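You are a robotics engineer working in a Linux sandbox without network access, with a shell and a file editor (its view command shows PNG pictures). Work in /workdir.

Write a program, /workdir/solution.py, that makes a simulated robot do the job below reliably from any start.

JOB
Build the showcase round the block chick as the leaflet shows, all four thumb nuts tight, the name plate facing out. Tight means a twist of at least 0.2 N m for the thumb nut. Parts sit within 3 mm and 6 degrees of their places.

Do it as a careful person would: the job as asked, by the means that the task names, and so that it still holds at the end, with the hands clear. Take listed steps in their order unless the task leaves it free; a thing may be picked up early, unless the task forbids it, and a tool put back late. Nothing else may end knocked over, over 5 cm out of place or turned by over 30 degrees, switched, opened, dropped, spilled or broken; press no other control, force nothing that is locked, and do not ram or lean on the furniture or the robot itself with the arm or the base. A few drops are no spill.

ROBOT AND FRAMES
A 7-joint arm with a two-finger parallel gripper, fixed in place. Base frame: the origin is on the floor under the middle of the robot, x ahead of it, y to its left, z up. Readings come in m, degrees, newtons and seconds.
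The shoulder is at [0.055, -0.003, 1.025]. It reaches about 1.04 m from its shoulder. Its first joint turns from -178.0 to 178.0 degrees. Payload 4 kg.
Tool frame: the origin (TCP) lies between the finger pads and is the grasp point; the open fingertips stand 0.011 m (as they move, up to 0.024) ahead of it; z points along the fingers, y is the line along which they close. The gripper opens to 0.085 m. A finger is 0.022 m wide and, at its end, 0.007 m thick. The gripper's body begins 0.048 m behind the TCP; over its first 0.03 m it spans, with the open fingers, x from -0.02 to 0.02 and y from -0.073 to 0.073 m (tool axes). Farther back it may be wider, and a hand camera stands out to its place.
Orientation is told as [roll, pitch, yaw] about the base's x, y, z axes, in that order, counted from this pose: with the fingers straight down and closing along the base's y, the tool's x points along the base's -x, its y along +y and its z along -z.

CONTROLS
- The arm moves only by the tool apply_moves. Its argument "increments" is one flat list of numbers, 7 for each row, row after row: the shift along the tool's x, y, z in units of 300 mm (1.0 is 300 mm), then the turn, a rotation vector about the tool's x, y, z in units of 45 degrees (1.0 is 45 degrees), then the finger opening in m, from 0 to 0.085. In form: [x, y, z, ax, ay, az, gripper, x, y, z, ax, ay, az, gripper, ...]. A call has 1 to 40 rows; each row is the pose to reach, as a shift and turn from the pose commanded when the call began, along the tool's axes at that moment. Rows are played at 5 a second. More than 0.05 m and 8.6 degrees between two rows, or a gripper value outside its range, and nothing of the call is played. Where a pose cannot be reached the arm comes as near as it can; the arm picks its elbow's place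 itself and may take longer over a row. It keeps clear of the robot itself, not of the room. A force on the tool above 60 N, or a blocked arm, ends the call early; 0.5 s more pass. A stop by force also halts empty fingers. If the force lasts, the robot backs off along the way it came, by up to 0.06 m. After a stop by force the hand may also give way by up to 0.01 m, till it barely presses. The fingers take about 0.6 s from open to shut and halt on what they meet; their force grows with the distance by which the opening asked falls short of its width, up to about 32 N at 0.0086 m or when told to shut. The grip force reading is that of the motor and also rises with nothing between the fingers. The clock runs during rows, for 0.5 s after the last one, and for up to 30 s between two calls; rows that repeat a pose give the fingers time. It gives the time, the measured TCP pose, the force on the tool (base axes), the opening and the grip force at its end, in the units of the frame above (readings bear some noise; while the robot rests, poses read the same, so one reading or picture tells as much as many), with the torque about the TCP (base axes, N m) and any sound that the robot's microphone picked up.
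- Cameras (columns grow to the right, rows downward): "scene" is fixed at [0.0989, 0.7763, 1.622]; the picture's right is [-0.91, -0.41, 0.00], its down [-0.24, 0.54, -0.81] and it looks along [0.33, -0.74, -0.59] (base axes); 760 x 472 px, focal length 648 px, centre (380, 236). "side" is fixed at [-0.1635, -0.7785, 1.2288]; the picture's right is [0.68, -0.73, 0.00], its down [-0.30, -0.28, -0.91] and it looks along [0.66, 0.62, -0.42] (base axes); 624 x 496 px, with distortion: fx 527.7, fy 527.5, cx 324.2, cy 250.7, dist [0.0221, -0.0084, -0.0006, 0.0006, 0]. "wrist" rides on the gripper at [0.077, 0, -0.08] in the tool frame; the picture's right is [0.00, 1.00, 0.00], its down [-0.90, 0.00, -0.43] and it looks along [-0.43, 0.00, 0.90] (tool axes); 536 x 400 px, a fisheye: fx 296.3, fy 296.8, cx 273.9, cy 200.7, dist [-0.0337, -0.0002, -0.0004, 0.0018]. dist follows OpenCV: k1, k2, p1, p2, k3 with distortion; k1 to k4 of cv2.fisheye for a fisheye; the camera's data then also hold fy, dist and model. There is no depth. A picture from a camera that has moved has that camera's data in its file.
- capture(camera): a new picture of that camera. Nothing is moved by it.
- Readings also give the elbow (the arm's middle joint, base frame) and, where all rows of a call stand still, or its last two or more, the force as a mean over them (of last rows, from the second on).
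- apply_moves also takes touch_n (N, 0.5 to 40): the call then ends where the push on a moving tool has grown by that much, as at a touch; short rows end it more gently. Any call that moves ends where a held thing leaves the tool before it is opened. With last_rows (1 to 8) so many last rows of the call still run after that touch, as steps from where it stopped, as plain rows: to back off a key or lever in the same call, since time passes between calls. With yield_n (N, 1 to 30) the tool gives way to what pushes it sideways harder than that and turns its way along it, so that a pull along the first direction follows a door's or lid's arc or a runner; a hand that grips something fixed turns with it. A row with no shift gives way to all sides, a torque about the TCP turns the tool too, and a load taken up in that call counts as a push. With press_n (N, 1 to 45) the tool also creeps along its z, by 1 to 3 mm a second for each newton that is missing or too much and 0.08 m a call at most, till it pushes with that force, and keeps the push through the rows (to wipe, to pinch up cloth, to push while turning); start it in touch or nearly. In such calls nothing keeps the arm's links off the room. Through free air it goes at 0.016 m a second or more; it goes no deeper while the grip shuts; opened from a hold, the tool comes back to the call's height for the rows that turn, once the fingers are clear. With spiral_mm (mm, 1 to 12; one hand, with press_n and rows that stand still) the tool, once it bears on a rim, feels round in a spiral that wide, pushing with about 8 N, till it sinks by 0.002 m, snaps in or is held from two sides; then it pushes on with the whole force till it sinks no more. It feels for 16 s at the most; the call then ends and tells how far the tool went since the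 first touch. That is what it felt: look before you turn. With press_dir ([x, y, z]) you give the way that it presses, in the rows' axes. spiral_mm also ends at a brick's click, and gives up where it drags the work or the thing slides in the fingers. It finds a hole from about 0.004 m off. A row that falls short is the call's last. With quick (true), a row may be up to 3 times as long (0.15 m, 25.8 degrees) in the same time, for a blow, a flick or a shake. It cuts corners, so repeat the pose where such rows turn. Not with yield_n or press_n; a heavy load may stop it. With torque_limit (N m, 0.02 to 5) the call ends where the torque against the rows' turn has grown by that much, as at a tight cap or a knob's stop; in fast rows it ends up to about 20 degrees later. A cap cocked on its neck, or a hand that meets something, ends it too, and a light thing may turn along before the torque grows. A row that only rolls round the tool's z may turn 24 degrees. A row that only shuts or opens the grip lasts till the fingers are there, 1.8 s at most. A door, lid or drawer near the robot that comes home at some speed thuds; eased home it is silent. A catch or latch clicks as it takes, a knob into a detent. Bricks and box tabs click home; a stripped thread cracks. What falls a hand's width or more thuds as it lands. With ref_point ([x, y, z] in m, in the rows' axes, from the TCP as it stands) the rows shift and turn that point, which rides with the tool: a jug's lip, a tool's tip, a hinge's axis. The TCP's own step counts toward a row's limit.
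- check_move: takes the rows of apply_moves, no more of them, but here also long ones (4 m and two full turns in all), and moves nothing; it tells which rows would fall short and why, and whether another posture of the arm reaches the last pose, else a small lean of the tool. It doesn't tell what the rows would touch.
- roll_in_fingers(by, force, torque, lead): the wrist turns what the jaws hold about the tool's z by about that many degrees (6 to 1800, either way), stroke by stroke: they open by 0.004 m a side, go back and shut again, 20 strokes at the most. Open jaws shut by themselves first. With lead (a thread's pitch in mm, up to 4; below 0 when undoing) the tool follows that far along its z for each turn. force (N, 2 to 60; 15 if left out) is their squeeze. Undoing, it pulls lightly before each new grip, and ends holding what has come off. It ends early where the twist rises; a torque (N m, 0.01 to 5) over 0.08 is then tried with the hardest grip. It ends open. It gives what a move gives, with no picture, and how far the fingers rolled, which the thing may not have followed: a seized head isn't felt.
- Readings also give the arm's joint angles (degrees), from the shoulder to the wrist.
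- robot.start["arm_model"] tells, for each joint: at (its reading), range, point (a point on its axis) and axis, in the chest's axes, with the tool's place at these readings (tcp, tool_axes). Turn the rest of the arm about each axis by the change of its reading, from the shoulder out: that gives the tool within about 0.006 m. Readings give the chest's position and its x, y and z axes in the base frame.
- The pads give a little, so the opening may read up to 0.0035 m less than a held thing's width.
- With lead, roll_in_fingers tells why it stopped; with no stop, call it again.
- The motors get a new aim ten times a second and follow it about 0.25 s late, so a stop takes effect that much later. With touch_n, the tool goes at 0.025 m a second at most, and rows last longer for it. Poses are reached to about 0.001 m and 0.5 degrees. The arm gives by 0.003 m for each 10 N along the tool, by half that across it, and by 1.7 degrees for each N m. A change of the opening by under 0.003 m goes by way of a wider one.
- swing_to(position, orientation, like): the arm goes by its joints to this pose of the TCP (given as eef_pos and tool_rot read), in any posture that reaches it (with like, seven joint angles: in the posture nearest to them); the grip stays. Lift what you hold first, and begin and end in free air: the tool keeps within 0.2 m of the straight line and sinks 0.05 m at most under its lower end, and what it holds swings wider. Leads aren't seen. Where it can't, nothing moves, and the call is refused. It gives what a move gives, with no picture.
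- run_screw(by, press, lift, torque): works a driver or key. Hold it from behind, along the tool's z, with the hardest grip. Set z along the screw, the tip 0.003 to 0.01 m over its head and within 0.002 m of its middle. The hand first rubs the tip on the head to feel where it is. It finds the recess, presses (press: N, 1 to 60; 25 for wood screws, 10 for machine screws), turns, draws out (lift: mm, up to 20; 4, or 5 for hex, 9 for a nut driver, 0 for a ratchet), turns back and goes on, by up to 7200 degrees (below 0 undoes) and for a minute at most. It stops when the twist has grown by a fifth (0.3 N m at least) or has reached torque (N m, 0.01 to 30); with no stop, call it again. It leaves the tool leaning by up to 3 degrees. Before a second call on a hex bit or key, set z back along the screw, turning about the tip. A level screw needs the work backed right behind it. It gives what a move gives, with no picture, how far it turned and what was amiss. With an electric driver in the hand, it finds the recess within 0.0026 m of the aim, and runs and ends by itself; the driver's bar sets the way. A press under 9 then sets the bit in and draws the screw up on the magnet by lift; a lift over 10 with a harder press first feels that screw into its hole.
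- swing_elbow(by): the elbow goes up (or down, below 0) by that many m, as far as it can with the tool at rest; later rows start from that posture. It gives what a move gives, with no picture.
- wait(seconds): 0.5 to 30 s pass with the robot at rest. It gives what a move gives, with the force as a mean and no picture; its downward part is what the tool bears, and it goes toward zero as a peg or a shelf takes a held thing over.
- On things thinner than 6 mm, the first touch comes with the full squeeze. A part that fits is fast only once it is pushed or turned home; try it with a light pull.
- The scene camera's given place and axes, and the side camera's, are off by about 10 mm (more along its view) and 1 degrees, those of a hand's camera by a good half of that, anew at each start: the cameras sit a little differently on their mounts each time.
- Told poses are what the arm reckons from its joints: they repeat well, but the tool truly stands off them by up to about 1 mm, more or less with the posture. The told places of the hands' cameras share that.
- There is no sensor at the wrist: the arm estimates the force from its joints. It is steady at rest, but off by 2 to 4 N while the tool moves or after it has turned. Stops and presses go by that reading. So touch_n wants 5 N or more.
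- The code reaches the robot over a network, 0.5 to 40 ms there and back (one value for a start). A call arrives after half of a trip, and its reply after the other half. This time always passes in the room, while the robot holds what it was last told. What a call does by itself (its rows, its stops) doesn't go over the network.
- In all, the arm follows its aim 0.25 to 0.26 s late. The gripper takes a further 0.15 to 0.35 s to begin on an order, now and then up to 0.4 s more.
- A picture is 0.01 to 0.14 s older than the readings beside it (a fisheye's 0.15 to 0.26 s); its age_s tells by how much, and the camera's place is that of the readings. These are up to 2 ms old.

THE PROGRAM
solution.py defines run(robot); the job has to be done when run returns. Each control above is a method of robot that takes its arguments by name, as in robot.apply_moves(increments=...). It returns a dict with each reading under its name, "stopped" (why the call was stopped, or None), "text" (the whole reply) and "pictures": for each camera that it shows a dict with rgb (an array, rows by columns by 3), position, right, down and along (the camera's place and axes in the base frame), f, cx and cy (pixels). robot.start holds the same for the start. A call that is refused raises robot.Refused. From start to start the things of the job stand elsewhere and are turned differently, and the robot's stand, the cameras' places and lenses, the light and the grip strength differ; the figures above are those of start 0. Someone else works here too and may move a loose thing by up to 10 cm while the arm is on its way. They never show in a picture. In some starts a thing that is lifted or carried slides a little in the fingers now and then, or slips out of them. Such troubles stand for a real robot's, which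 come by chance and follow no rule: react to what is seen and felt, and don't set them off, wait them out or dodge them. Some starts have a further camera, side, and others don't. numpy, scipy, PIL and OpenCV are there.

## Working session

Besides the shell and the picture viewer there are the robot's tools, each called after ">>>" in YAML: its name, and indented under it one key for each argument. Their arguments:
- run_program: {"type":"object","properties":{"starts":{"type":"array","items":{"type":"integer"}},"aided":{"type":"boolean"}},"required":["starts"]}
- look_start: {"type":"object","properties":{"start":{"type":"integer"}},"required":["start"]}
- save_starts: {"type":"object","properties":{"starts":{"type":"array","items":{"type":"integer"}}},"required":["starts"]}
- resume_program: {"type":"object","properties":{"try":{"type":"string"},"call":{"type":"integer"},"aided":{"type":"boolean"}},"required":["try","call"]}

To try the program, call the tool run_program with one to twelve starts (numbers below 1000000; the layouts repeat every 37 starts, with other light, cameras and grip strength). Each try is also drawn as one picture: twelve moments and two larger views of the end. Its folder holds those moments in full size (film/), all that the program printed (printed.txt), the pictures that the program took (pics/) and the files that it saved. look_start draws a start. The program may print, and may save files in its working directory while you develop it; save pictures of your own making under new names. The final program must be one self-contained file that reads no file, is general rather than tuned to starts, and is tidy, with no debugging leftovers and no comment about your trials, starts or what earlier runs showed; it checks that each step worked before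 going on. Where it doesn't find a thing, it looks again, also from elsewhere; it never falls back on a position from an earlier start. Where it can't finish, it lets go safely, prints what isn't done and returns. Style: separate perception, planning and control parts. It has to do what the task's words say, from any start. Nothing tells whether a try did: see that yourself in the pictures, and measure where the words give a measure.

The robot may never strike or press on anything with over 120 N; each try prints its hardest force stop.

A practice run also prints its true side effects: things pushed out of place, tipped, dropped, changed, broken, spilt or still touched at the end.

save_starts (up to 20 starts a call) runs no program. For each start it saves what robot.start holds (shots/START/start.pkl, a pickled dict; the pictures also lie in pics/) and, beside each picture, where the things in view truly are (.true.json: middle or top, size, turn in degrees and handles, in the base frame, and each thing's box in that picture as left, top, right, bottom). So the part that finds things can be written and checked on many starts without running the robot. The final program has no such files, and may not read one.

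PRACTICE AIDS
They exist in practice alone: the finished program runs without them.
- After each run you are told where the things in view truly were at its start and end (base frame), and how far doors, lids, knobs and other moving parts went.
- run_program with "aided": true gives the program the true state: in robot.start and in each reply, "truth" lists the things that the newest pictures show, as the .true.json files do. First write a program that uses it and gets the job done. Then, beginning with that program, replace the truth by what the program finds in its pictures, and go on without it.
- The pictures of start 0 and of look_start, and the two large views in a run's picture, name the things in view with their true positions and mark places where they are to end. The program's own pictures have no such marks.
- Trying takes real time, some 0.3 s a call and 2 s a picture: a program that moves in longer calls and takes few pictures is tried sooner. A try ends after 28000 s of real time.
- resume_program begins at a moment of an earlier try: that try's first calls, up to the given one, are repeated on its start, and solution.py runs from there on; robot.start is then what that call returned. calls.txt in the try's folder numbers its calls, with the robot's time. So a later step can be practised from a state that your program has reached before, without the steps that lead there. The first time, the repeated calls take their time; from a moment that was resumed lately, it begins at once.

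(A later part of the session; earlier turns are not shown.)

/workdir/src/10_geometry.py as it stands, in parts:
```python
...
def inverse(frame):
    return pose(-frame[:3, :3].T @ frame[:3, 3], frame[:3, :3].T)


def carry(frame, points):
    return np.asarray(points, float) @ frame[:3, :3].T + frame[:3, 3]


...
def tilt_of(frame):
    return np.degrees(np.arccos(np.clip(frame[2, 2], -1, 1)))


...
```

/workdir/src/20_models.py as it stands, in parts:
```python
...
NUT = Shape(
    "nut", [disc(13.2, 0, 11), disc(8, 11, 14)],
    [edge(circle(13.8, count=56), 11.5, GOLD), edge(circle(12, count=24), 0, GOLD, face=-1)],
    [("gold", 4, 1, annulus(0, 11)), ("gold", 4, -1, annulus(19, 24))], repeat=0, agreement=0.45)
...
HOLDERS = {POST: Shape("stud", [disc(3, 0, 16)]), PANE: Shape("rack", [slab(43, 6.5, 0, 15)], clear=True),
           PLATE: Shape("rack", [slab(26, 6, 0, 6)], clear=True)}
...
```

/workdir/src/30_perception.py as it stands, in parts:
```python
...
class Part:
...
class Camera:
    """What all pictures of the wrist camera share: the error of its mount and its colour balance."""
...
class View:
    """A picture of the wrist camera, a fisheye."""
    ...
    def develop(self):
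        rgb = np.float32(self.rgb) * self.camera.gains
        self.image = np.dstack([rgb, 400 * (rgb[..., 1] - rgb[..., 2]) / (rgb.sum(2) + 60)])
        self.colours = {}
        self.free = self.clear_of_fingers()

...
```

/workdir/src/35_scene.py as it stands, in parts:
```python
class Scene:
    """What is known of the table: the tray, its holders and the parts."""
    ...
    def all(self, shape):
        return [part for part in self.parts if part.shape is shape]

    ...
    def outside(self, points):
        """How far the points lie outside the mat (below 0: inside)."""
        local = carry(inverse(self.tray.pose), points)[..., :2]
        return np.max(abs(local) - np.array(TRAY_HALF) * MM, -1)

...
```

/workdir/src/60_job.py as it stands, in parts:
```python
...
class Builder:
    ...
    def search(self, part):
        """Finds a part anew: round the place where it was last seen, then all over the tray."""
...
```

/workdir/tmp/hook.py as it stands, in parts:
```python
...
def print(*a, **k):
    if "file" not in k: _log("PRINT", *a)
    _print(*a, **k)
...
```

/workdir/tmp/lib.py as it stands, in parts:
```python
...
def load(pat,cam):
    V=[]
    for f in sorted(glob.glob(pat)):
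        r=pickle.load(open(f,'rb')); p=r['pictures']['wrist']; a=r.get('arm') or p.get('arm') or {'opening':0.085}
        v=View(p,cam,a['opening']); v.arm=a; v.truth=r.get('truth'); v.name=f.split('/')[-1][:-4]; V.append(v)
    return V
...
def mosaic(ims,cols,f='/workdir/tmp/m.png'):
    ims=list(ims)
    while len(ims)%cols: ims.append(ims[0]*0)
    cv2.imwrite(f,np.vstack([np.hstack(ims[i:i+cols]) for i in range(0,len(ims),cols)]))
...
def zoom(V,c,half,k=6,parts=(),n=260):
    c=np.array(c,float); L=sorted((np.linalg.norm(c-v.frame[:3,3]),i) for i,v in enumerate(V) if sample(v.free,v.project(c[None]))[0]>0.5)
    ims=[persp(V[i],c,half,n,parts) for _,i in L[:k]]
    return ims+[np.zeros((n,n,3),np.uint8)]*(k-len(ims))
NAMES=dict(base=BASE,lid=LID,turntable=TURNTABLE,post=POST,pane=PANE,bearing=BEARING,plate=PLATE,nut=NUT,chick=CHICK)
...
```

>>> run_program:
  starts: [1,8,13,29]
  aided: true

```text
start 1: the program ran to its end; ended at 150 s after 84 calls; force stops 0; side effects: none; picture: runs/010_start1/film.png
truly, at the start (base frame, m): showcase base middle [0.58, 0.346, 0.816], turned -45.0 degrees; thrust bearing middle [0.462, 0.159, 0.745], turned 43.0 degrees; red turntable middle [0.724, 0.01, 0.762], turned 77.0 degrees; block chick middle [0.64, 0.099, 0.776], turned 116.0 degrees; showcase lid middle [0.806, 0.163, 0.765], turned -45.0 degrees; slotted post middle [0.364, 0.371, 0.799], turned -45.0 degrees; clear pane middle [0.279, 0.477, 0.797], turned -45.0 degrees; slotted post middle [0.414, 0.421, 0.799], turned -45.0 degrees; clear pane middle [0.322, 0.52, 0.797], turned -45.0 degrees; slotted post middle [0.463, 0.47, 0.799], turned -45.0 degrees; clear pane middle [0.364, 0.562, 0.797], turned -45.0 degrees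; slotted post middle [0.513, 0.52, 0.799], turned -45.0 degrees; clear pane middle [0.407, 0.605, 0.797], turned -45.0 degrees; name plate middle [0.742, 0.297, 0.763], turned -45.0 degrees; thumb nut middle [0.257, 0.451, 0.756], turned 92.0 degrees; thumb nut middle [0.326, 0.297, 0.747], turned 67.0 degrees
truly, at the end (base frame, m): showcase base middle [0.547, 0.347, 0.816], turned -42.0 degrees; thrust bearing middle [0.553, 0.355, 0.776], turned 61.0 degrees; red turntable middle [0.554, 0.355, 0.794], turned 110.0 degrees; block chick middle [0.557, 0.358, 0.826], turned -42.0 degrees; showcase lid middle [0.806, 0.163, 0.765], turned -45.0 degrees; slotted post middle [0.65, 0.36, 0.817], turned -42.0 degrees; clear pane middle [0.279, 0.477, 0.797], turned -45.0 degrees; slotted post middle [0.414, 0.421, 0.799], turned -45.0 degrees; clear pane middle [0.322, 0.52, 0.797], turned -45.0 degrees; slotted post middle [0.463, 0.47, 0.799], turned -45.0 degrees; clear pane middle [0.364, 0.562, 0.797], turned -45.0 degrees; slotted post middle [0.513, 0.52, 0.799], turned -45.0 degrees; clear pane middle [0.407, 0.605, 0.797], turned -45.0 degrees; name plate middle [0.742, 0.297, 0.763], turned -45.0 degrees; thumb nut middle [0.257, 0.451, 0.756], turned 92.0 degrees; thumb nut middle [0.326, 0.297, 0.747], turned 67.0 degrees
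The showcase is built.

start 8: the program ran to its end; ended at 203 s after 109 calls; force stops 0; side effects: none; picture: runs/010_start8/film.png
truly, at the start (base frame, m): showcase base middle [0.474, 0.382, 0.816], turned -45.0 degrees; thrust bearing middle [0.556, 0.17, 0.754], turned -59.0 degrees; red turntable middle [0.605, 0.074, 0.762], turned -45.0 degrees; block chick middle [0.347, 0.269, 0.776], turned -143.0 degrees; showcase lid middle [0.7, 0.198, 0.765], turned -45.0 degrees; slotted post middle [0.258, 0.407, 0.799], turned -45.0 degrees; clear pane middle [0.173, 0.513, 0.797], turned -45.0 degrees; slotted post middle [0.308, 0.456, 0.799], turned -45.0 degrees; clear pane middle [0.216, 0.555, 0.797], turned -45.0 degrees; slotted post middle [0.357, 0.506, 0.799], turned -45.0 degrees; clear pane middle [0.258, 0.598, 0.797], turned -45.0 degrees; slotted post middle [0.407, 0.555, 0.799], turned -45.0 degrees; clear pane middle [0.301, 0.64, 0.797], turned -45.0 degrees; name plate middle [0.636, 0.332, 0.763], turned -45.0 degrees; thumb nut middle [0.522, 0.532, 0.75], turned -24.0 degrees; thumb nut middle [0.102, 0.444, 0.747], turned 15.0 degrees
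truly, at the end (base frame, m): showcase base middle [0.463, 0.393, 0.816], turned -44.0 degrees; thrust bearing middle [0.471, 0.399, 0.776], turned -14.0 degrees; red turntable middle [0.471, 0.399, 0.794], turned -15.0 degrees; block chick middle [0.474, 0.402, 0.826], turned -44.0 degrees; showcase lid middle [0.7, 0.198, 0.765], turned -45.0 degrees; slotted post middle [0.567, 0.402, 0.817], turned -44.0 degrees; clear pane middle [0.173, 0.513, 0.797], turned -45.0 degrees; slotted post middle [0.308, 0.456, 0.799], turned -45.0 degrees; clear pane middle [0.216, 0.555, 0.797], turned -45.0 degrees; slotted post middle [0.357, 0.506, 0.799], turned -45.0 degrees; clear pane middle [0.258, 0.598, 0.797], turned -45.0 degrees; slotted post middle [0.407, 0.555, 0.799], turned -45.0 degrees; clear pane middle [0.301, 0.64, 0.797], turned -45.0 degrees; name plate middle [0.636, 0.332, 0.763], turned -45.0 degrees; thumb nut middle [0.586, 0.281, 0.756], turned -35.0 degrees; thumb nut middle [0.102, 0.444, 0.747], turned 15.0 degrees
nut: it isn't where it was; trying again
The showcase is built.

start 13: the program ran to its end; ended at 149 s after 83 calls; force stops 0; side effects: none; picture: runs/010_start13/film.png
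truly, at the start (base frame, m): showcase base middle [0.542, 0.376, 0.816], turned 138.0 degrees; thrust bearing middle [0.431, 0.264, 0.754], turned -123.0 degrees; red turntable middle [0.646, 0.089, 0.762], turned -9.0 degrees; block chick middle [0.686, 0.291, 0.776], turned 26.0 degrees; showcase lid middle [0.771, 0.198, 0.765], turned -45.0 degrees; slotted post middle [0.329, 0.407, 0.799], turned -45.0 degrees; clear pane middle [0.244, 0.513, 0.797], turned -45.0 degrees; slotted post middle [0.378, 0.456, 0.799], turned -45.0 degrees; clear pane middle [0.286, 0.555, 0.797], turned -45.0 degrees; slotted post middle [0.428, 0.506, 0.799], turned -45.0 degrees; clear pane middle [0.329, 0.598, 0.797], turned -45.0 degrees; slotted post middle [0.477, 0.555, 0.799], turned -45.0 degrees; clear pane middle [0.371, 0.64, 0.797], turned -45.0 degrees; name plate middle [0.707, 0.332, 0.763], turned -45.0 degrees; thumb nut middle [0.17, 0.452, 0.747], turned 18.0 degrees; thumb nut middle [0.202, 0.509, 0.756], turned 31.0 degrees
truly, at the end (base frame, m): showcase base middle [0.508, 0.377, 0.816], turned 137.0 degrees; thrust bearing middle [0.502, 0.37, 0.776], turned -120.0 degrees; red turntable middle [0.502, 0.369, 0.794], turned 22.0 degrees; block chick middle [0.499, 0.367, 0.826], turned 138.0 degrees; showcase lid middle [0.771, 0.198, 0.765], turned -45.0 degrees; slotted post middle [0.598, 0.373, 0.817], turned -43.0 degrees; clear pane middle [0.244, 0.513, 0.797], turned -45.0 degrees; slotted post middle [0.378, 0.456, 0.799], turned -45.0 degrees; clear pane middle [0.286, 0.555, 0.797], turned -45.0 degrees; slotted post middle [0.428, 0.506, 0.799], turned -45.0 degrees; clear pane middle [0.329, 0.598, 0.797], turned -45.0 degrees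; slotted post middle [0.477, 0.555, 0.799], turned -45.0 degrees; clear pane middle [0.371, 0.64, 0.797], turned -45.0 degrees; name plate middle [0.707, 0.332, 0.763], turned -45.0 degrees; thumb nut middle [0.17, 0.452, 0.747], turned 18.0 degrees; thumb nut middle [0.202, 0.509, 0.756], turned 31.0 degrees
The showcase is built.

start 29: the program ran to its end; ended at 189 s after 109 calls; force stops 0; side effects: none; picture: runs/010_start29/film.png
truly, at the start (base frame, m): showcase base middle [0.544, 0.311, 0.816], turned -45.0 degrees; thrust bearing middle [0.566, 0.102, 0.754], turned -123.0 degrees; red turntable middle [0.675, 0.004, 0.762], turned -45.0 degrees; block chick middle [0.564, -0.005, 0.766], turned -129.0 degrees; showcase lid middle [0.771, 0.127, 0.765], turned -45.0 degrees; slotted post middle [0.329, 0.336, 0.799], turned -45.0 degrees; clear pane middle [0.244, 0.442, 0.797], turned -45.0 degrees; slotted post middle [0.378, 0.385, 0.799], turned -45.0 degrees; clear pane middle [0.286, 0.484, 0.797], turned -45.0 degrees; slotted post middle [0.428, 0.435, 0.799], turned -45.0 degrees; clear pane middle [0.329, 0.527, 0.797], turned -45.0 degrees; slotted post middle [0.477, 0.484, 0.799], turned -45.0 degrees; clear pane middle [0.371, 0.569, 0.797], turned -45.0 degrees; name plate middle [0.707, 0.262, 0.763], turned -45.0 degrees; thumb nut middle [0.637, 0.209, 0.756], turned -141.0 degrees; thumb nut middle [0.391, 0.224, 0.756], turned 154.0 degrees
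truly, at the end (base frame, m): showcase base middle [0.522, 0.304, 0.816], turned -43.0 degrees; thrust bearing middle [0.528, 0.312, 0.776], turned -106.0 degrees; red turntable middle [0.529, 0.312, 0.794], turned -14.0 degrees; block chick middle [0.532, 0.316, 0.826], turned -43.0 degrees; showcase lid middle [0.771, 0.127, 0.765], turned -45.0 degrees; slotted post middle [0.625, 0.316, 0.817], turned -43.0 degrees; clear pane middle [0.244, 0.442, 0.797], turned -45.0 degrees; slotted post middle [0.378, 0.385, 0.799], turned -45.0 degrees; clear pane middle [0.286, 0.484, 0.797], turned -45.0 degrees; slotted post middle [0.428, 0.435, 0.799], turned -45.0 degrees; clear pane middle [0.329, 0.527, 0.797], turned -45.0 degrees; slotted post middle [0.477, 0.484, 0.799], turned -45.0 degrees; clear pane middle [0.371, 0.569, 0.797], turned -45.0 degrees; name plate middle [0.707, 0.262, 0.763], turned -45.0 degrees; thumb nut middle [0.637, 0.209, 0.756], turned -141.0 degrees; thumb nut middle [0.391, 0.224, 0.756], turned 154.0 degrees
The showcase is built.
```

```bash
cd /workdir; cut -c1-260 runs/010_start8/log.txt
```

```text
   3.7 c2 v001 view_from J [ 41  47 -49  67  23  70  51]
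   5.3 c4 v002 view_from J [ 45  39 -39  69  35  89  51]
   8.6 c6 v003 view_from J [ -3  51 -44  53  22  86  93]
  12.3 c8 v004 view_from J [ -7  33 -28  84  10  54  24]
  14.2 c10 v005 view_from J [ 14  23 -27  99  12  46  -1]
  16.2 c12 v006 view_from J [ 43  29 -24  86  18  58 -29]
  18.1 c14 v007 view_from J [ 70  36 -20  77  25  60 -53]
  20.7 c16 v008 view_from J [  69   46   -7   52   10   84 -101]
  23.4 c18 v009 view_from J [ 21  38  -7  64 -10  84 -72]
  25.2 c20 v010 view_from J [ 40  35   4  77  19  66 -90]
  25.2 c20 mount [ 3.5 -3.5  5.5] [-0.1  0.2 -0.4] tray [452.4 360.6 750.6] y-44.9 t0.0
  25.2 c20    base [481.1 389.1 750.6] y-44.9 t0.0 q0.92 ERR[0.1 0.  1.6] dy0.1
  25.2 c20    lid [700.9 197.9 750.6] y-45.0 t0.0 q0.97 ERR[ 0.9 -0.1  1.6] dy0.0
  25.2 c20    turntable [605.6  73.7 750.6] y-44.9 t0.0 q0.92 ERR[ 0.6 -0.3  2.1]
  25.2 c20    post [307.3 456.6 750.6] y45.2 t0.0 q0.87 ERR[-0.7  0.6  1.6] dy0.2
  25.2 c20    post [257.8 407.1 750.6] y-44.9 t0.0 q0.89 ERR[-0.2  0.1  1.6] dy0.1
  25.2 c20    post [356.9 506.2 750.6] y44.4 t0.0 q0.86 ERR[-0.1  0.2  1.6] dy-0.6
  25.2 c20    post [406.5 555.9 750.6] y-44.7 t0.0 q0.89 ERR[-0.5  0.9  1.6] dy0.3
  25.2 c20    pane [300.8 640.3 750.6] y134.9 t0.0 q1.00 ERR[-0.2  0.3  1.1] dy-0.1
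  25.2 c20    pane [172.7 513.2 750.6] y134.8 t0.0 q0.92 ERR[-0.3  0.2  1.1] dy-0.2
  25.2 c20    pane [258.3 597.9 750.6] y135.0 t0.0 q0.94 ERR[ 0.3 -0.1  1.1] dy-0.0
  25.2 c20    pane [215.6 555.5 750.6] y134.9 t0.0 q1.00 ERR[-0.4  0.5  1.1] dy-0.1
  25.2 c20    bearing [556.5 169.6 750.6] y-44.9 t0.0 q1.00 ERR[ 0.5 -0.4  1.6]
  25.2 c20    chick [344.6 272.3 750.6] y-143.7 t0.0 q0.74 ERR[-0.1  0.1  1.6] dy-0.7
  25.2 c20    name plate [636.9 333.2 750.6] y-44.8 t0.0 q0.94 ERR[0.9 1.2 1.6] dy0.2
  25.2 c20    nut [526.9 537.4 746.5] y-52.4 t65.0 q0.93 ERR[ 0.8  0.5 -0.5] TILT32
  25.2 c20    nut [156.6 390.  741.6] y-44.9 t0.0 q0.86 ERR[ 54.6 -54.    1.6]
  25.2 c20    nut [251.6 295.7 741.6] y-44.9 t0.0 q0.93 ERR[ 149.6 -148.3    1.6]
  25.2 c20    nut [101.8 444.4 741.6] y-44.9 t0.0 q0.99 ERR[-0.2  0.4  1.6]
  25.2 c20 RELOCATE nut
  25.2 c20 GRASP nut lean 0 at [ 0.   4.  26.4] open 44
  50.4 c22 v011 grasp J [ 46  72 -19  23  18  86  -8]
  50.4 c22    sight nut -> False nut q0.48/33 d[-1.3 -8.7 -0. ] r[ 0.6 -6.5 -3. ] ERR[-1.1 -7.7 -0.5] TILT32
  50.4 c22 PRINT nut: it isn't where it was; trying again
  50.4 c22 SEARCH nut [526.9 537.4 746.5] y-52.4 t65.0
  52.9 c24 v012 view_from J [ 36  48 -30  66  31  54 -24]
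  55.1 c26 v013 view_from J [ 48  64 -35  22  34 102  29]
  57.0 c28 v014 view_from J [ 38  67 -45  23  31  94  79]
  57.0 c28 FOUND nut [521.  530.3 739. ] y-44.5 t17.4 ERR[ 0.   0.2 -4.3] TILT32
  57.0 c28 RELOCATE nut
  57.0 c28 GRASP nut lean 0 at [ 0.   7.  26.4] open 44
  62.1 c30 v015 grasp J [ 44  74 -29  22  28  88 -10]
  62.1 c30    sight nut -> True nut q0.78/18 d[-4.4 -1.4  0. ] r[-0.   0.2 -0.6] ERR[-4.4 -1.2 -4.3] TILT32
  67.4 c33    held 26.4 g40.8
  77.1 c37 GRASP base lean 0 at [ 0.   0.  48.8] open 30
  82.7 c39 v016 grasp J [ 26  50 -33  73  28  65 -17]
  82.7 c39    sight base -> True base q0.97/167 d[-0.2  0.4  0. ] r[-0.  0.  0.] ERR[-0.1  0.4  1.6] dy0.1
  87.5 c42    held 9.9 g41.2
  92.1 c45 SEARCH base [470.4 400.4 750.5] y-45.1 t0.5
  94.1 c47 v017 view_from J [ 19  33 -38  97  33  40 -27]
  96.2 c49 v018 view_from J [ 30  56 -26  40  18  92 -46]
  98.2 c51 v019 view_from J [  42   42  -13   68   20   72 -103]
  98.2 c51 FOUND base [469.6 400.  750.6] y-44.3 t0.0 ERR[-0.4 -0.2  1.6] dy-0.3
  98.2 c51 MOUNT bearing cpu 30 real 193
  98.2 c51 GRASP bearing lean 0 at [ 0.  -0.  24.4] open 59
 104.7 c53 v020 grasp J [  18   41   -1   87    1   51 -124]
 104.7 c53    sight bearing -> True bear q0.80/64 d[-1.   0.1  0. ] r[ 0.  0. -0.] ERR[-0.5 -0.4  1.6]
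 109.8 c56    held 40.3 g40.7
 113.8 c58 v021 aim J [  41   44  -13   66    9   72 -113]
 113.8 c58    hand bearing -> True bear q0.70/46 d[0.1 0.4 0.4] r[0.2 0.1 0. ] | bear q0.78/45 d[ 0.7 -0.9  1.9] r[-0.6 -0.4 -0. ] | bear q0.76/46 d[ 0.4 -0.3  5.3] r[-0.2 -0.1  0. ] | bear q0.70/46 d[0.1 0.4 9.5] r[ 0.4  0.3 -0. ] ERR[-0.3  0.7  1.4] TILT1
 113.8 c58    sight base -> True base q0.87/226 d[ 1.1 -0.6  0. ] r[-0.  -0.  -0.1] ERR[ 0.7 -0.8  1.6] dy-0.4
 113.8 c58    locate  -> True  
 118.6 c60    lower 0.8
 121.5 c63 v022 check J [  38   46  -12   74   10   61 -111]
 121.5 c63    sight base -> True base q0.82/204 d[-0.5  0.1  0. ] r[ 0.  -0.   0.1] ERR[ 0.3 -0.7  1.6] dy-0.3
 121.5 c63    sight bearing -> True bear q0.91/58 d[0.8 0.1 0. ] r[ 0.  0. -0.] ERR[0.1 0.5 1.1]
 121.5 c63 MOUNT turntable cpu 30 real 248
 121.5 c63 GRASP turntable lean 0 at [ 0.  -0.  29.4] open 64
 125.3 c65 v023 grasp J [   6   44   -4   81    4   55 -100]
 125.3 c65    sight turntable -> True turn q0.82/78 d[-1.3  0.2 -0. ] r[-0. -0.  0.] ERR[-0.7 -0.1  2.1]
 130.2 c68    held 45.2 g41.0
 134.5 c70 v024 aim J [  41   43  -13   66    9   72 -112]
 134.5 c70    hand turntable -> True turn q0.28/60 d[ 0.4 -0.5 -0.1] r[0.1 0.1 0. ] | turn q0.97/60 d[ 0.2  0.4 -4.8] r[-0.2 -0.1 -0. ] | turn q0.97/60 d[ 0.2  0.4 -0.8] r[-0.2 -0.1 -0. ] | turn q0.97/60 d[0.2 0.5 4.1] r[-0.2 -0.1 -0. ] ERR[-0.4 -0.   1.2]
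 134.5 c70    sight base -> True base q0.92/180 d[ 0.2 -0.3  0. ] r[-0. -0. -0.] ERR[ 0.5 -1.   1.6] dy-0.3
 134.5 c70    locate  -> True  
 139.3 c72    lower -0.4
 142.0 c75 v025 check J [  38   45  -12   73    9   63 -110]
 142.0 c75    sight base -> True base q0.94/214 d[-0.1  0.6  0. ] r[ 0. -0. -0.] ERR[ 0.4 -0.5  1.6] dy-0.3
 142.0 c75    sight turntable -> True turn q0.94/78 d[ 0.8 -0.5 -0. ] r[-0. -0.  0.] ERR[0.2 0.1 2.1]
 142.0 c75 MOUNT chick cpu 30 real 291
 142.0 c75 RELOCATE chick
 142.0 c75 GRASP chick lean 0 at [ 0.  0. 59.] open 42
 145.1 c77 v026 grasp J [  32   26  -15  111    9   44 -106]
 145.1 c77    sight chick -> True chic q0.71/92 d[-0.2  0.3  0. ] r[0.  0.  0.8] ERR[-0.2  0.4  1.6] dy0.1
 149.5 c80    held 24.1 g41.2
 153.7 c82     apply 8 {'touch_n': 6} [512.4 186.6 816. ] [ 0.  0. 90.] F [ 0.6 -1.2  1.5] Tz 0.09 o24.1 g40.9 J [  19   40   -5   96    4   45 -116] stopped in row 8: the force on the tool changed by as much as was aske  
 158.7 c84 GRASP chick lean 0 at [ 0.  0. 59.] open 42
 160.8 c86 v027 grasp J [  20   35   -4   93    3   52 -115]
 160.8 c86    sight chick -> True chic q0.76/93 d[1.1 0.  0. ] r[0.  0.  0.2] ERR[0.1 0.7 1.6] dy0.3
 165.8 c89    held 24.1 g40.8
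 171.5 c91 v028 aim J [ 25  41 -37  72  24  75 -16]
 171.5 c91    hand chick -> True chic q0.62/56 d[ 0.6  0.5 -0. ] r[-0.1  0.  -0.2] | chic q0.86/57 d[ 0.9  0.8 -3.3] r[ 0.6  0.1 -0.2] | chic q0.86/57 d[0.9 0.8 0.6] r[ 0.8  0.1 -0.2] | chic q0.82/57 d[0.9 0.9 5.5] r[ 1.   0.1 -0.2] ERR[0.4 0.9 2.7] dy-0.0 TIL
 171.5 c91    sight base -> True base q0.98/178 d[0.2 0.8 0. ] r[-0.   0.  -0.1] ERR[0.6 0.4 1.6] dy-0.4
 171.5 c91    locate  -> True turn q0.99/78 d[ 0.6 -0.5  0. ] r[-0. -0.  0.] 
 173.6 c93     apply 10 {'touch_n': 6} [470.9 400.  864.5] [   0.    -0.5 -134.3] F [ 0.6 -0.3  1.7] Tz 0.12 o24.1 g40.5 J [ 27  50 -34  72  28  67 -18] stopped in row 10: the force on the tool changed by as much as was ask  
 176.5 c93    lower 1.7
 178.9 c96 v029 check J [ 28  47 -35  67  26  75 -15]
 178.9 c96    sight base -> True base q0.98/209 d[0.5 0.  0. ] r[-0.   0.   0.1] ERR[1.1 0.4 1.6] dy-0.3
 178.9 c96    sight chick -> True chic q0.72/90 d[ 0.2 -0.4  0. ] r[ 0. -0.  3.] ERR[0.6 0.7 1.6] dy2.7
 178.9 c96 MOUNT post cpu 31 real 386
 178.9 c96 GRASP post lean 0 at [ 0.   0.  89.5] open 40
 181.2 c98 v030 grasp J [ 40  34 -38  97  24  58 -40]
 181.2 c98    sight post -> True post q1.00/60 d[ 0.9 -0.5  0. ] r[-0.   0.  -0.4] ERR[ 0.7 -0.4  1.6] dy-0.3
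 185.6 c101    held 22.0 g40.6
 189.5 c103 v031 aim J [ 28  50 -33  41  25  94  -3]
 189.5 c103    hand post -> True post q0.91/77 d[-0.4 -0.6  0.2] r[0.1 0.2 0. ] | post q0.94/77 d[-0.4 -0.4  0.7] r[-0.1  0.2 -0.1] | post q0.94/77 d[-0.4 -0.5  4.6] r[-0.1  0.2 -0.1] | post q0.49/73 d[-2.4 -2.6  3.8] r[-5.9 -0.  -0.4] ERR[-0.7  0.5  1.4] dy-0
 189.5 c103    sight base -> True base q0.99/181 d[-1.   0.2 -0. ] r[-0. -0. -0.] ERR[0.1 0.6 1.6] dy-0.3
 189.5 c103    locate  -> True rod  q1.00/16 d[-0.2  0.1  0. ] r[ 0.  0. -0.] 
 198.1 c105    lower -0.1
 201.6 c108 v032 check J [ 28  57 -32  45  27  83  -5]
 201.6 c108    sight base -> True base q0.97/155 d[ 0.1 -0.5 -0. ] r[-0.   0.   0.1] ERR[0.3 0.2 1.6] dy-0.3
 201.6 c108    sight post -> True post q1.00/55 d[ 0.5  0.7 -0. ] r[0.  0.  0.1] ERR[-0.3  0.4  1.6] dy-0.1
 201.6 c108 PRINT The showcase is built.
 203.2 c109 END real 464
```

```bash
cd /workdir; cat > tmp/brief.py <<'E'
import sys,re
for f in sys.argv[1:]:
    print('=====',f)
    for l in open(f+'/log.txt'):
        l=l.rstrip()
        if re.search(r'v\d\d\d ',l) : continue
        if ' hand ' in l:
            parts=l.split(' | '); m=re.findall(r'q(\S+) d(\[.*?\]) r(\[.*?\])',l)
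            l=l[:l.index('->')+8]+' '+' '.join(q for q,_,_ in m)+' '+m[0][1]+' slid'+m[1][1]+m[1][2]+' '+(l[l.index('ERR'):] if 'ERR' in l else '')
        l=re.sub(r'\s+',' ',l).replace('[ ','[').replace(' ]',']').replace('-0. ','0 ').replace('0. ','0 ').replace('stopped in row','row').replace('the force on the tool changed by as much as was','')
        l=re.sub(r' r\[\S+ \S+ (\S+)\]',r' r\1',l) if 'sight' in l or 'locate' in l else l
        print(l[:200])
E
python3 tmp/brief.py runs/010_start29 | tail -75;  python3 tmp/brief.py runs/010_start1 runs/010_start13 | grep -E "mount|====|hand|lower|apply|nut|PRINT|locate"
```

```text
 22.3 c20 pane [286.3 485.6 749.6] y135.0 t0.0 q0.89 ERR[0.3 1.6 0.1] dy0.0
 22.3 c20 pane [371.8 570.1 749.6] y135.0 t0.0 q0.98 ERR[0.8 1.1 0.1] dy0.0
 22.3 c20 pane [244.3 442.4 749.6] y134.9 t0.0 q0.94 ERR[0.3 0.4 0.1] dy-0.1
 22.3 c20 bearing [566.6 101.8 749.6] y-45.0 t0.0 q1.00 ERR[0.6 -0.2 0.6]
 22.3 c20 chick [549.8 7.3 748.2] y-133.0 t37.8 q0.71 ERR[1.2 -0.1 1.1] dy-4.0 TILT37
 22.3 c20 name plate [708. 262.1 749.6] y-45.1 t0.0 q0.99 ERR[1. 0.1 0.6] dy-0.1
 22.3 c20 nut [483.2 76.5 745.1] y-99.3 t68.6 q0.86 ERR[95.2 -141.7 -8.4]
 22.3 c20 nut [637.5 208.9 749.6] y-45.0 t0.0 q0.98 ERR[0.5 -0.1 0.6]
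 22.3 c20 nut [456.4 406.7 749.6] y-45.0 t0.0 q0.97 ERR[65.4 182.7 0.6]
 22.3 c20 nut [391.6 224.3 749.6] y-45.0 t0.0 q0.95 ERR[0.6 0.3 0.6]
 22.3 c20 GRASP base lean 0 at [0 0 48.8] open 30
 44.3 c22 sight base -> True base q0.86/182 d[-0.1 -0.2 -0.] r0.1 ERR[1.1 0.3 0.6] dy-0.0
 48.7 c25 held 10.0 g31.1
 53.7 c28 SEARCH base [528.9 311.6 749.8] y-45.0 t0.6
 59.8 c34 FOUND base [529.4 312.4 749.6] y-43.2 t0.0 ERR[0.5 1.2 0.6] dy-0.2
 59.8 c34 MOUNT bearing cpu 24 real 131
 59.8 c34 GRASP bearing lean 0 at [0 0 24.4] open 59
 65.9 c36 sight bearing -> True bear q0.92/64 d[-0.3 0.8 0.] r-0. ERR[0.3 0.6 0.6]
 71.1 c39 held 42.0 g30.8
 74.5 c41 hand bearing -> True 0.62/48 0.79/47 0.79/48 0.79/48 [0.2 0 0.4] slid[1.3 1. 2.1][0.7 0 0.] ERR[1.9 1.6 2.]
 74.5 c41 sight base -> True base q0.97/172 d[-0.1 0.7 0.] r0. ERR[0.4 1.9 0.6] dy-0.2
 74.5 c41 locate -> True
 76.3 c43 apply 12 {'touch_n': 6} [528.6 312.2 795.3] [0 -0.4 -133.2] F [-0.3 1.7 1.] Tz 0.23 o42.0 g30.5 J [46 50 23 80 -22 55 29] row 12:  ask
 80.4 c44 lower 2.2
 82.9 c46 hand bearing -> True 0.77/48 0.77/48 0.77/48 0.75/48 [0.1 0 -0.] slid[0.2 0.1 0.2][0.3 0 0.] ERR[1.3 1.6 1.9] TILT1
 82.9 c46 sight base -> True base q0.98/171 d[0.5 -1.1 -0.] r-0.1 ERR[0.9 0.8 0.6] dy-0.2
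 82.9 c46 locate -> True
 85.2 c48 apply 12 {'touch_n': 6} [529.1 311.8 795.2] [0.1 -0.2 -133.3] F [2.5 -0.2 1.1] Tz 0.2 o42.0 g30.7 J [46 50 23 80 -22 54 29] row 12:  ask
 89.2 c49 lower 2.0
 91.3 c52 apply 10 {'touch_n': 6} [529.3 311.8 795.3] [0.3 -0.3 -133.2] F [-1.4 1.2 1.1] Tz 0.11 o42.0 g30.5 J [46 50 23 80 -21 54 28] row 10:  ask
 94.8 c53 lower 2.0
 96.9 c56 apply 10 {'touch_n': 6} [529.5 313.1 795.5] [0 -0.7 -133.2] F [0.9 1.1 1.1] Tz 0.31 o42.0 g30.5 J [46 51 22 79 -20 55 28] row 10:  ask
 100.6 c57 lower 2.2
 102.7 c60 apply 9 {'touch_n': 6} [528.7 312.9 795.1] [0.3 -0.3 -133.2] F [1.7 -0.9 1.8] Tz 0.3 o42.0 g31.3 J [46 50 22 80 -20 54 28] row 9:  aske
 105.2 c60 lower 1.9
 107.8 c63 sight base -> True base q0.94/181 d[-0.1 0.2 0.] r0. ERR[0.8 1. 0.6] dy-0.2
 107.8 c63 sight bearing -> True bear q0.79/57 d[-0.4 -0.8 0.] r-0. ERR[1.2 0.6 0.1]
 107.8 c63 MOUNT turntable cpu 25 real 254
 107.8 c63 GRASP turntable lean 0 at [0 0 29.4] open 64
 111.6 c65 sight turntable -> True turn q0.99/79 d[0.1 0.6 -0.] r-0. ERR[1.6 1. 1.1]
 116.8 c68 held 45.6 g30.5
 120.9 c70 hand turntable -> True 0.92/59 0.92/59 0.93/59 0.95/59 [-0.1 -0.6 -0.2] slid[-0.1 -0.6 -0.4][0.1 -0.3 -0.] ERR[0.8 0.1 0.7]
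 120.9 c70 sight base -> True base q0.98/134 d[0.4 -0.3 -0.] r-0. ERR[1.2 0.7 0.6] dy-0.2
 120.9 c70 locate -> True
 122.8 c72 apply 10 {'touch_n': 6} [530.6 313.1 811.6] [-0.1 -0.2 -133.4] F [-1.4 0.4 2.7] Tz 0.05 o45.6 g30.5 J [45 49 22 79 -20 56 27] row 10:  ask
 125.6 c72 lower -0.1
 128.2 c75 sight base -> True base q0.94/194 d[-0.2 0.4 0.] r-0. ERR[1. 1.1 0.6] dy-0.2
 128.2 c75 sight turntable -> True turn q0.92/79 d[0.6 0.2 -0.] r0. ERR[1.5 0.6 1.1]
 128.2 c75 MOUNT chick cpu 25 real 307
 128.2 c75 RELOCATE chick
 128.2 c75 GRASP chick lean 10 at [0 -2.5 60.5] open 42
 132.7 c77 sight chick -> True chic q0.66/56 d[-0.6 -2.4 -0.] r2.9 ERR[1.4 -1.4 1.1] dy-0.3 TILT37
 138.2 c80 held 24.0 g30.5
 142.8 c82 apply 8 {'touch_n': 6} [581.9 136.8 814.4] [0.2 10 -179.9] F [-0.4 0.2 1.1] Tz -0.04 o24.0 g30.1 J [35 43 30 97 -29 38 9] row 8:  aske
 147.8 c84 GRASP chick lean 0 at [0 0 59.] open 42
 150.1 c86 sight chick -> True chic q0.66/82 d[0.7 0.3 0.] r1.4 ERR[0.1 -0.2 0.6] dy1.4
 155.1 c89 held 24.5 g30.4
 158.6 c91 hand chick -> True 0.81/59 0.83/59 0.88/51 0.84/51 [0.2 0 0.] slid[-0.1 -0.2 0.9][-2.3 0.1 -1.1] ERR[0.3 -0.2 -0.4] dy-0.1
 158.6 c91 sight base -> True base q0.97/179 d[-0.1 0.6 0.] r-0. ERR[0.8 1.7 0.6] dy-0.2
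 158.6 c91 locate -> True turn q0.96/78 d[0.6 0.2 0.] r0.
 162.8 c93 lower -0.3
 165.7 c96 sight base -> True base q0.96/199 d[0 -0.9 0.] r0. ERR[0.9 0.8 0.6] dy-0.2
 165.7 c96 sight chick -> True chic q0.58/89 d[-0.7 0.7 0.] r-1.1 ERR[0.4 -0.1 0.6] dy-1.3
 165.7 c96 MOUNT post cpu 25 real 407
 165.7 c96 GRASP post lean 0 at [0 0 89.5] open 40
 168.3 c98 sight post -> True post q0.97/60 d[0 -0.7 -0.] r-1. ERR[0.1 0 0.6] dy-0.8
 172.8 c101 held 21.9 g30.9
 176.7 c103 hand post -> True 0.95/77 0.96/77 0.96/77 0.48/75 [0.1 0.2 0.] slid[0.2 0.4 0.4][0.1 -0.2 0.5] ERR[0.9 0.2 0.6] dy-0.1
 176.7 c103 sight base -> True base q0.99/170 d[-0.2 0.4 -0.] r-0. ERR[0.6 1.2 0.6] dy-0.2
 176.7 c103 locate -> True rod q0.88/17 d[0 -0.1 0.] r-0.
 185.1 c105 lower 0.0
 187.5 c108 sight base -> True base q0.94/154 d[-0.3 -0.2 0.] r0.1 ERR[0.3 1. 0.6] dy-0.1
 187.5 c108 sight post -> True post q1.00/55 d[0.2 0.6 -0.] r0.5 ERR[0.5 0 0.6] dy0.4
 187.5 c108 PRINT The showcase is built.
 189.1 c109 END real 469
===== runs/010_start1
 22.5 c20 mount [0.7 -0.1 -2.3] [0 0.2 -0.2] tray [558.8 324.6 749.1] y-45.1 t0.0
 22.5 c20 nut [272.8 358.9 744.1] y-27.9 t65.6 q0.85 ERR[-47.3 64.1 0.]
 22.5 c20 nut [533.8 176.3 749.1] y-45.1 t0.0 q0.95 ERR[207.8 -120.7 9.1]
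 22.5 c20 nut [325.1 297.9 740.1] y-45.1 t0.0 q0.81 ERR[-0.9 0.9 0.1]
 22.5 c20 nut [256.9 451.2 749.1] y-45.1 t0.0 q0.84 ERR[-0.1 0.2 0.1]
 71.8 c41 hand bearing -> True 0.69/48 0.67/48 0.71/48 0.75/48 [-0.4 -0.9 0.6] slid[-0.1 -0.2 1.7][0.1 0.1 -0.] ERR[-0.1 0.1 0.6] TILT1
 71.8 c41 locate -> True
 73.6 c43 apply 12 {'touch_n': 6} [553.6 355.6 795.3] [0.2 0.1 -116.7] F [1.9 1.1 1.3] Tz 0.16 o42.0 g27.9 J [46 55 23 69 -21 60 41] row 12:  ask
 76.9 c43 lower 1.1
 93.2 c53 hand turntable -> True 0.90/58 0.93/58 0.93/58 0.93/58 [-0.2 -0.6 -0.6] slid[-0.2 -0.6 -0.9][0.3 -0.2 -0.] ERR[0.2 -0.4 -0.2]
 93.2 c53 locate -> True
 98.0 c55 lower -0.4
 115.4 c65 hand chick -> True 0.79/52 0.82/51 0.82/51 0.74/53 [-0.6 -0.5 -0.] slid[-1. -1.1 0.3][-0.1 -0.1 -0.] ERR[0.3 -0.5 -0.5] dy0.2 TILT1
 115.4 c65 locate -> True turn q1.00/79 d[0.7 0.7 0.] r-0.
 119.6 c67 lower -0.3
 137.3 c78 hand post -> True 0.83/75 0.81/75 0.81/75 0.44/62 [-0.1 -0.4 0.] slid[-0.1 -0.3 0.1][0.1 -0.1 -0.6] ERR[-0.5 -0.2 0.3] dy-0.1 TILT1
 137.3 c78 locate -> True rod q0.76/17 d[0.1 0.1 0.] r-0.
 138.8 c80 apply 32 {'touch_n': 6} [648.8 359.6 858.7] [0 9.7 -131.8] F [3.1 0.2 1.6] Tz 0.21 o22.0 g27.5 J [39 56 24 55 -26 64 31] row 32:  ask
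 146.1 c80 lower 0.1
 148.6 c83 PRINT The showcase is built.
===== runs/010_start13
 22.5 c20 mount [-3.6 2.8 0.] [-0.1 -0.1 0.] tray [523.3 359.9 748.6] y-45.0 t0.0
 22.5 c20 nut [582.8 230.9 748.6] y-45.0 t0.0 q1.00 ERR[412.8 -221.1 8.6]
 22.5 c20 nut [504.2 173.3 748.6] y-45.0 t0.0 q0.94 ERR[334.2 -278.7 8.6]
 22.5 c20 nut [170.4 451.7 739.6] y-45.0 t0.0 q0.92 ERR[0.4 -0.3 -0.4]
 22.5 c20 nut [201.7 508. 748.6] y-45.0 t0.0 q0.88 ERR[-0.3 -1. -0.4]
 74.8 c41 hand bearing -> True 0.72/46 0.78/45 0.82/45 0.82/45 [0.3 -0.2 0.1] slid[2. 1.6 3.1][1.8 0.2 0.] ERR[-0.2 -0.6 -0.1]
 74.8 c41 locate -> True
 76.6 c43 apply 12 {'touch_n': 6} [501.2 369.3 795.8] [0.1 0 -133.] F [-1.7 0.5 1.1] Tz 0.01 o40.8 g44.4 J [37 51 -6 76 6 53 3] row 12:  ask
 79.8 c43 lower 0.5
 95.3 c53 hand turntable -> True 0.90/58 0.91/58 0.91/58 0.91/58 [-0.3 -0.9 -0.2] slid[-0.3 -1. -0.2][0.4 -0.3 -0.] ERR[-0.2 -1. -0.4]
 95.3 c53 locate -> True
 99.7 c55 lower -0.3
 117.5 c65 hand chick -> True 0.69/48 0.82/49 0.80/49 0.61/41 [-0.7 -1.1 0.1] slid[-1.4 -1.8 -0.2][0.7 -0.4 -0.8] ERR[0.5 -0.9 0.] dy-0.3
 117.5 c65 locate -> True turn q1.00/78 d[0.8 0.1 0.] r0.
 121.5 c67 lower 0.0
 135.6 c77 hand post -> True 0.91/76 0.92/75 0.92/75 0.54/72 [0.2 -0.1 0.2] slid[0.4 0.2 1.2][0.4 -0.5 -0.2] ERR[0.4 -1.6 -0.7] dy0.1
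 135.6 c77 locate -> True rod q0.81/16 d[0.2 -0.2 0.] r0.
 137.1 c79 apply 32 {'touch_n': 6} [597.4 372.2 855.4] [0.2 -0.2 -132.9] F [-0.9 -0.5 1.9] Tz -0.04 o21.9 g44.7 J [33 57 -6 49 5 74 10] row 32:  ask
 144.4 c79 lower 0.2
 147.0 c82 PRINT The showcase is built.
```

```bash
cd /workdir; cat >> tmp/lib.py <<'E'
def run_views(d,pat='v*'):
    cam=Camera(); V=[]
    for f in sorted(glob.glob(f'/workdir/runs/{d}/{pat}.pkl')):
        r=pickle.load(open(f,'rb')); st=r['state']; v=View(r['pictures']['wrist'],cam,r['arm']['opening']); v.state=st; v.truth=r['truth']; v.name=f.split('/')[-1][:-4]; V.append(v)
    last=pickle.load(open(sorted(glob.glob(f'/workdir/runs/{d}/v*.pkl'))[-1],'rb'))['state']; cam.mount=last['mount']; cam.gains=last['gains']
    for v in V: v.develop()
    return V
def scene_of(v):
    st=v.state; sc=Scene(st['tray']); sc.camera=v.camera; sc.calibrated=True
    for n,p,pl,h in st['parts']: q=Part(NAMES[n],p); q.placed,q.held=pl,h; sc.parts.append(q)
    sc.holders=[Part(HOLDERS[NAMES[n]],p) for n,p in st['holders']]; return sc
E
cat > tmp/a1.py <<'E'
exec(open('tmp/lib.py').read())
ims=[]
for d in ('010_start8','010_start29','010_start1'):
    V=run_views(d); sc=scene_of(V[10]); n=[p for p in sc.all(NUT) if tilt_of(p.pose)>5][0]
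    print(n.pose, carry(inverse(sc.tray.pose),n.middle)*1000, sc.outside(n.middle))
    ims+=zoom(V[:15],n.middle,0.03,6,[n],220)
mosaic(ims,6)
E
OMP_NUM_THREADS=1 python3 tmp/a1.py
```

```text
[[ 0.74  0.34 -0.58  0.53]
 [-0.67  0.26 -0.7   0.54]
 [-0.09  0.9   0.42  0.75]
 [ 0.    0.    0.    1.  ]] [-71.63 171.46  -1.16] 0.015455621647976786
[[ 0.47  0.76  0.44  0.48]
 [-0.56 -0.12  0.82  0.08]
 [ 0.68 -0.63  0.37  0.75]
 [ 0.    0.    0.    1.  ]] [ 120.25 -173.77   -1.96] 0.01777223550149512
[[ 0.46  0.24  0.85  0.27]
 [-0.83  0.46  0.31  0.36]
 [-0.32 -0.85  0.41  0.74]
 [ 0.    0.    0.    1.  ]] [-223.39 -172.75   -2.06] 0.016754110986433562
```

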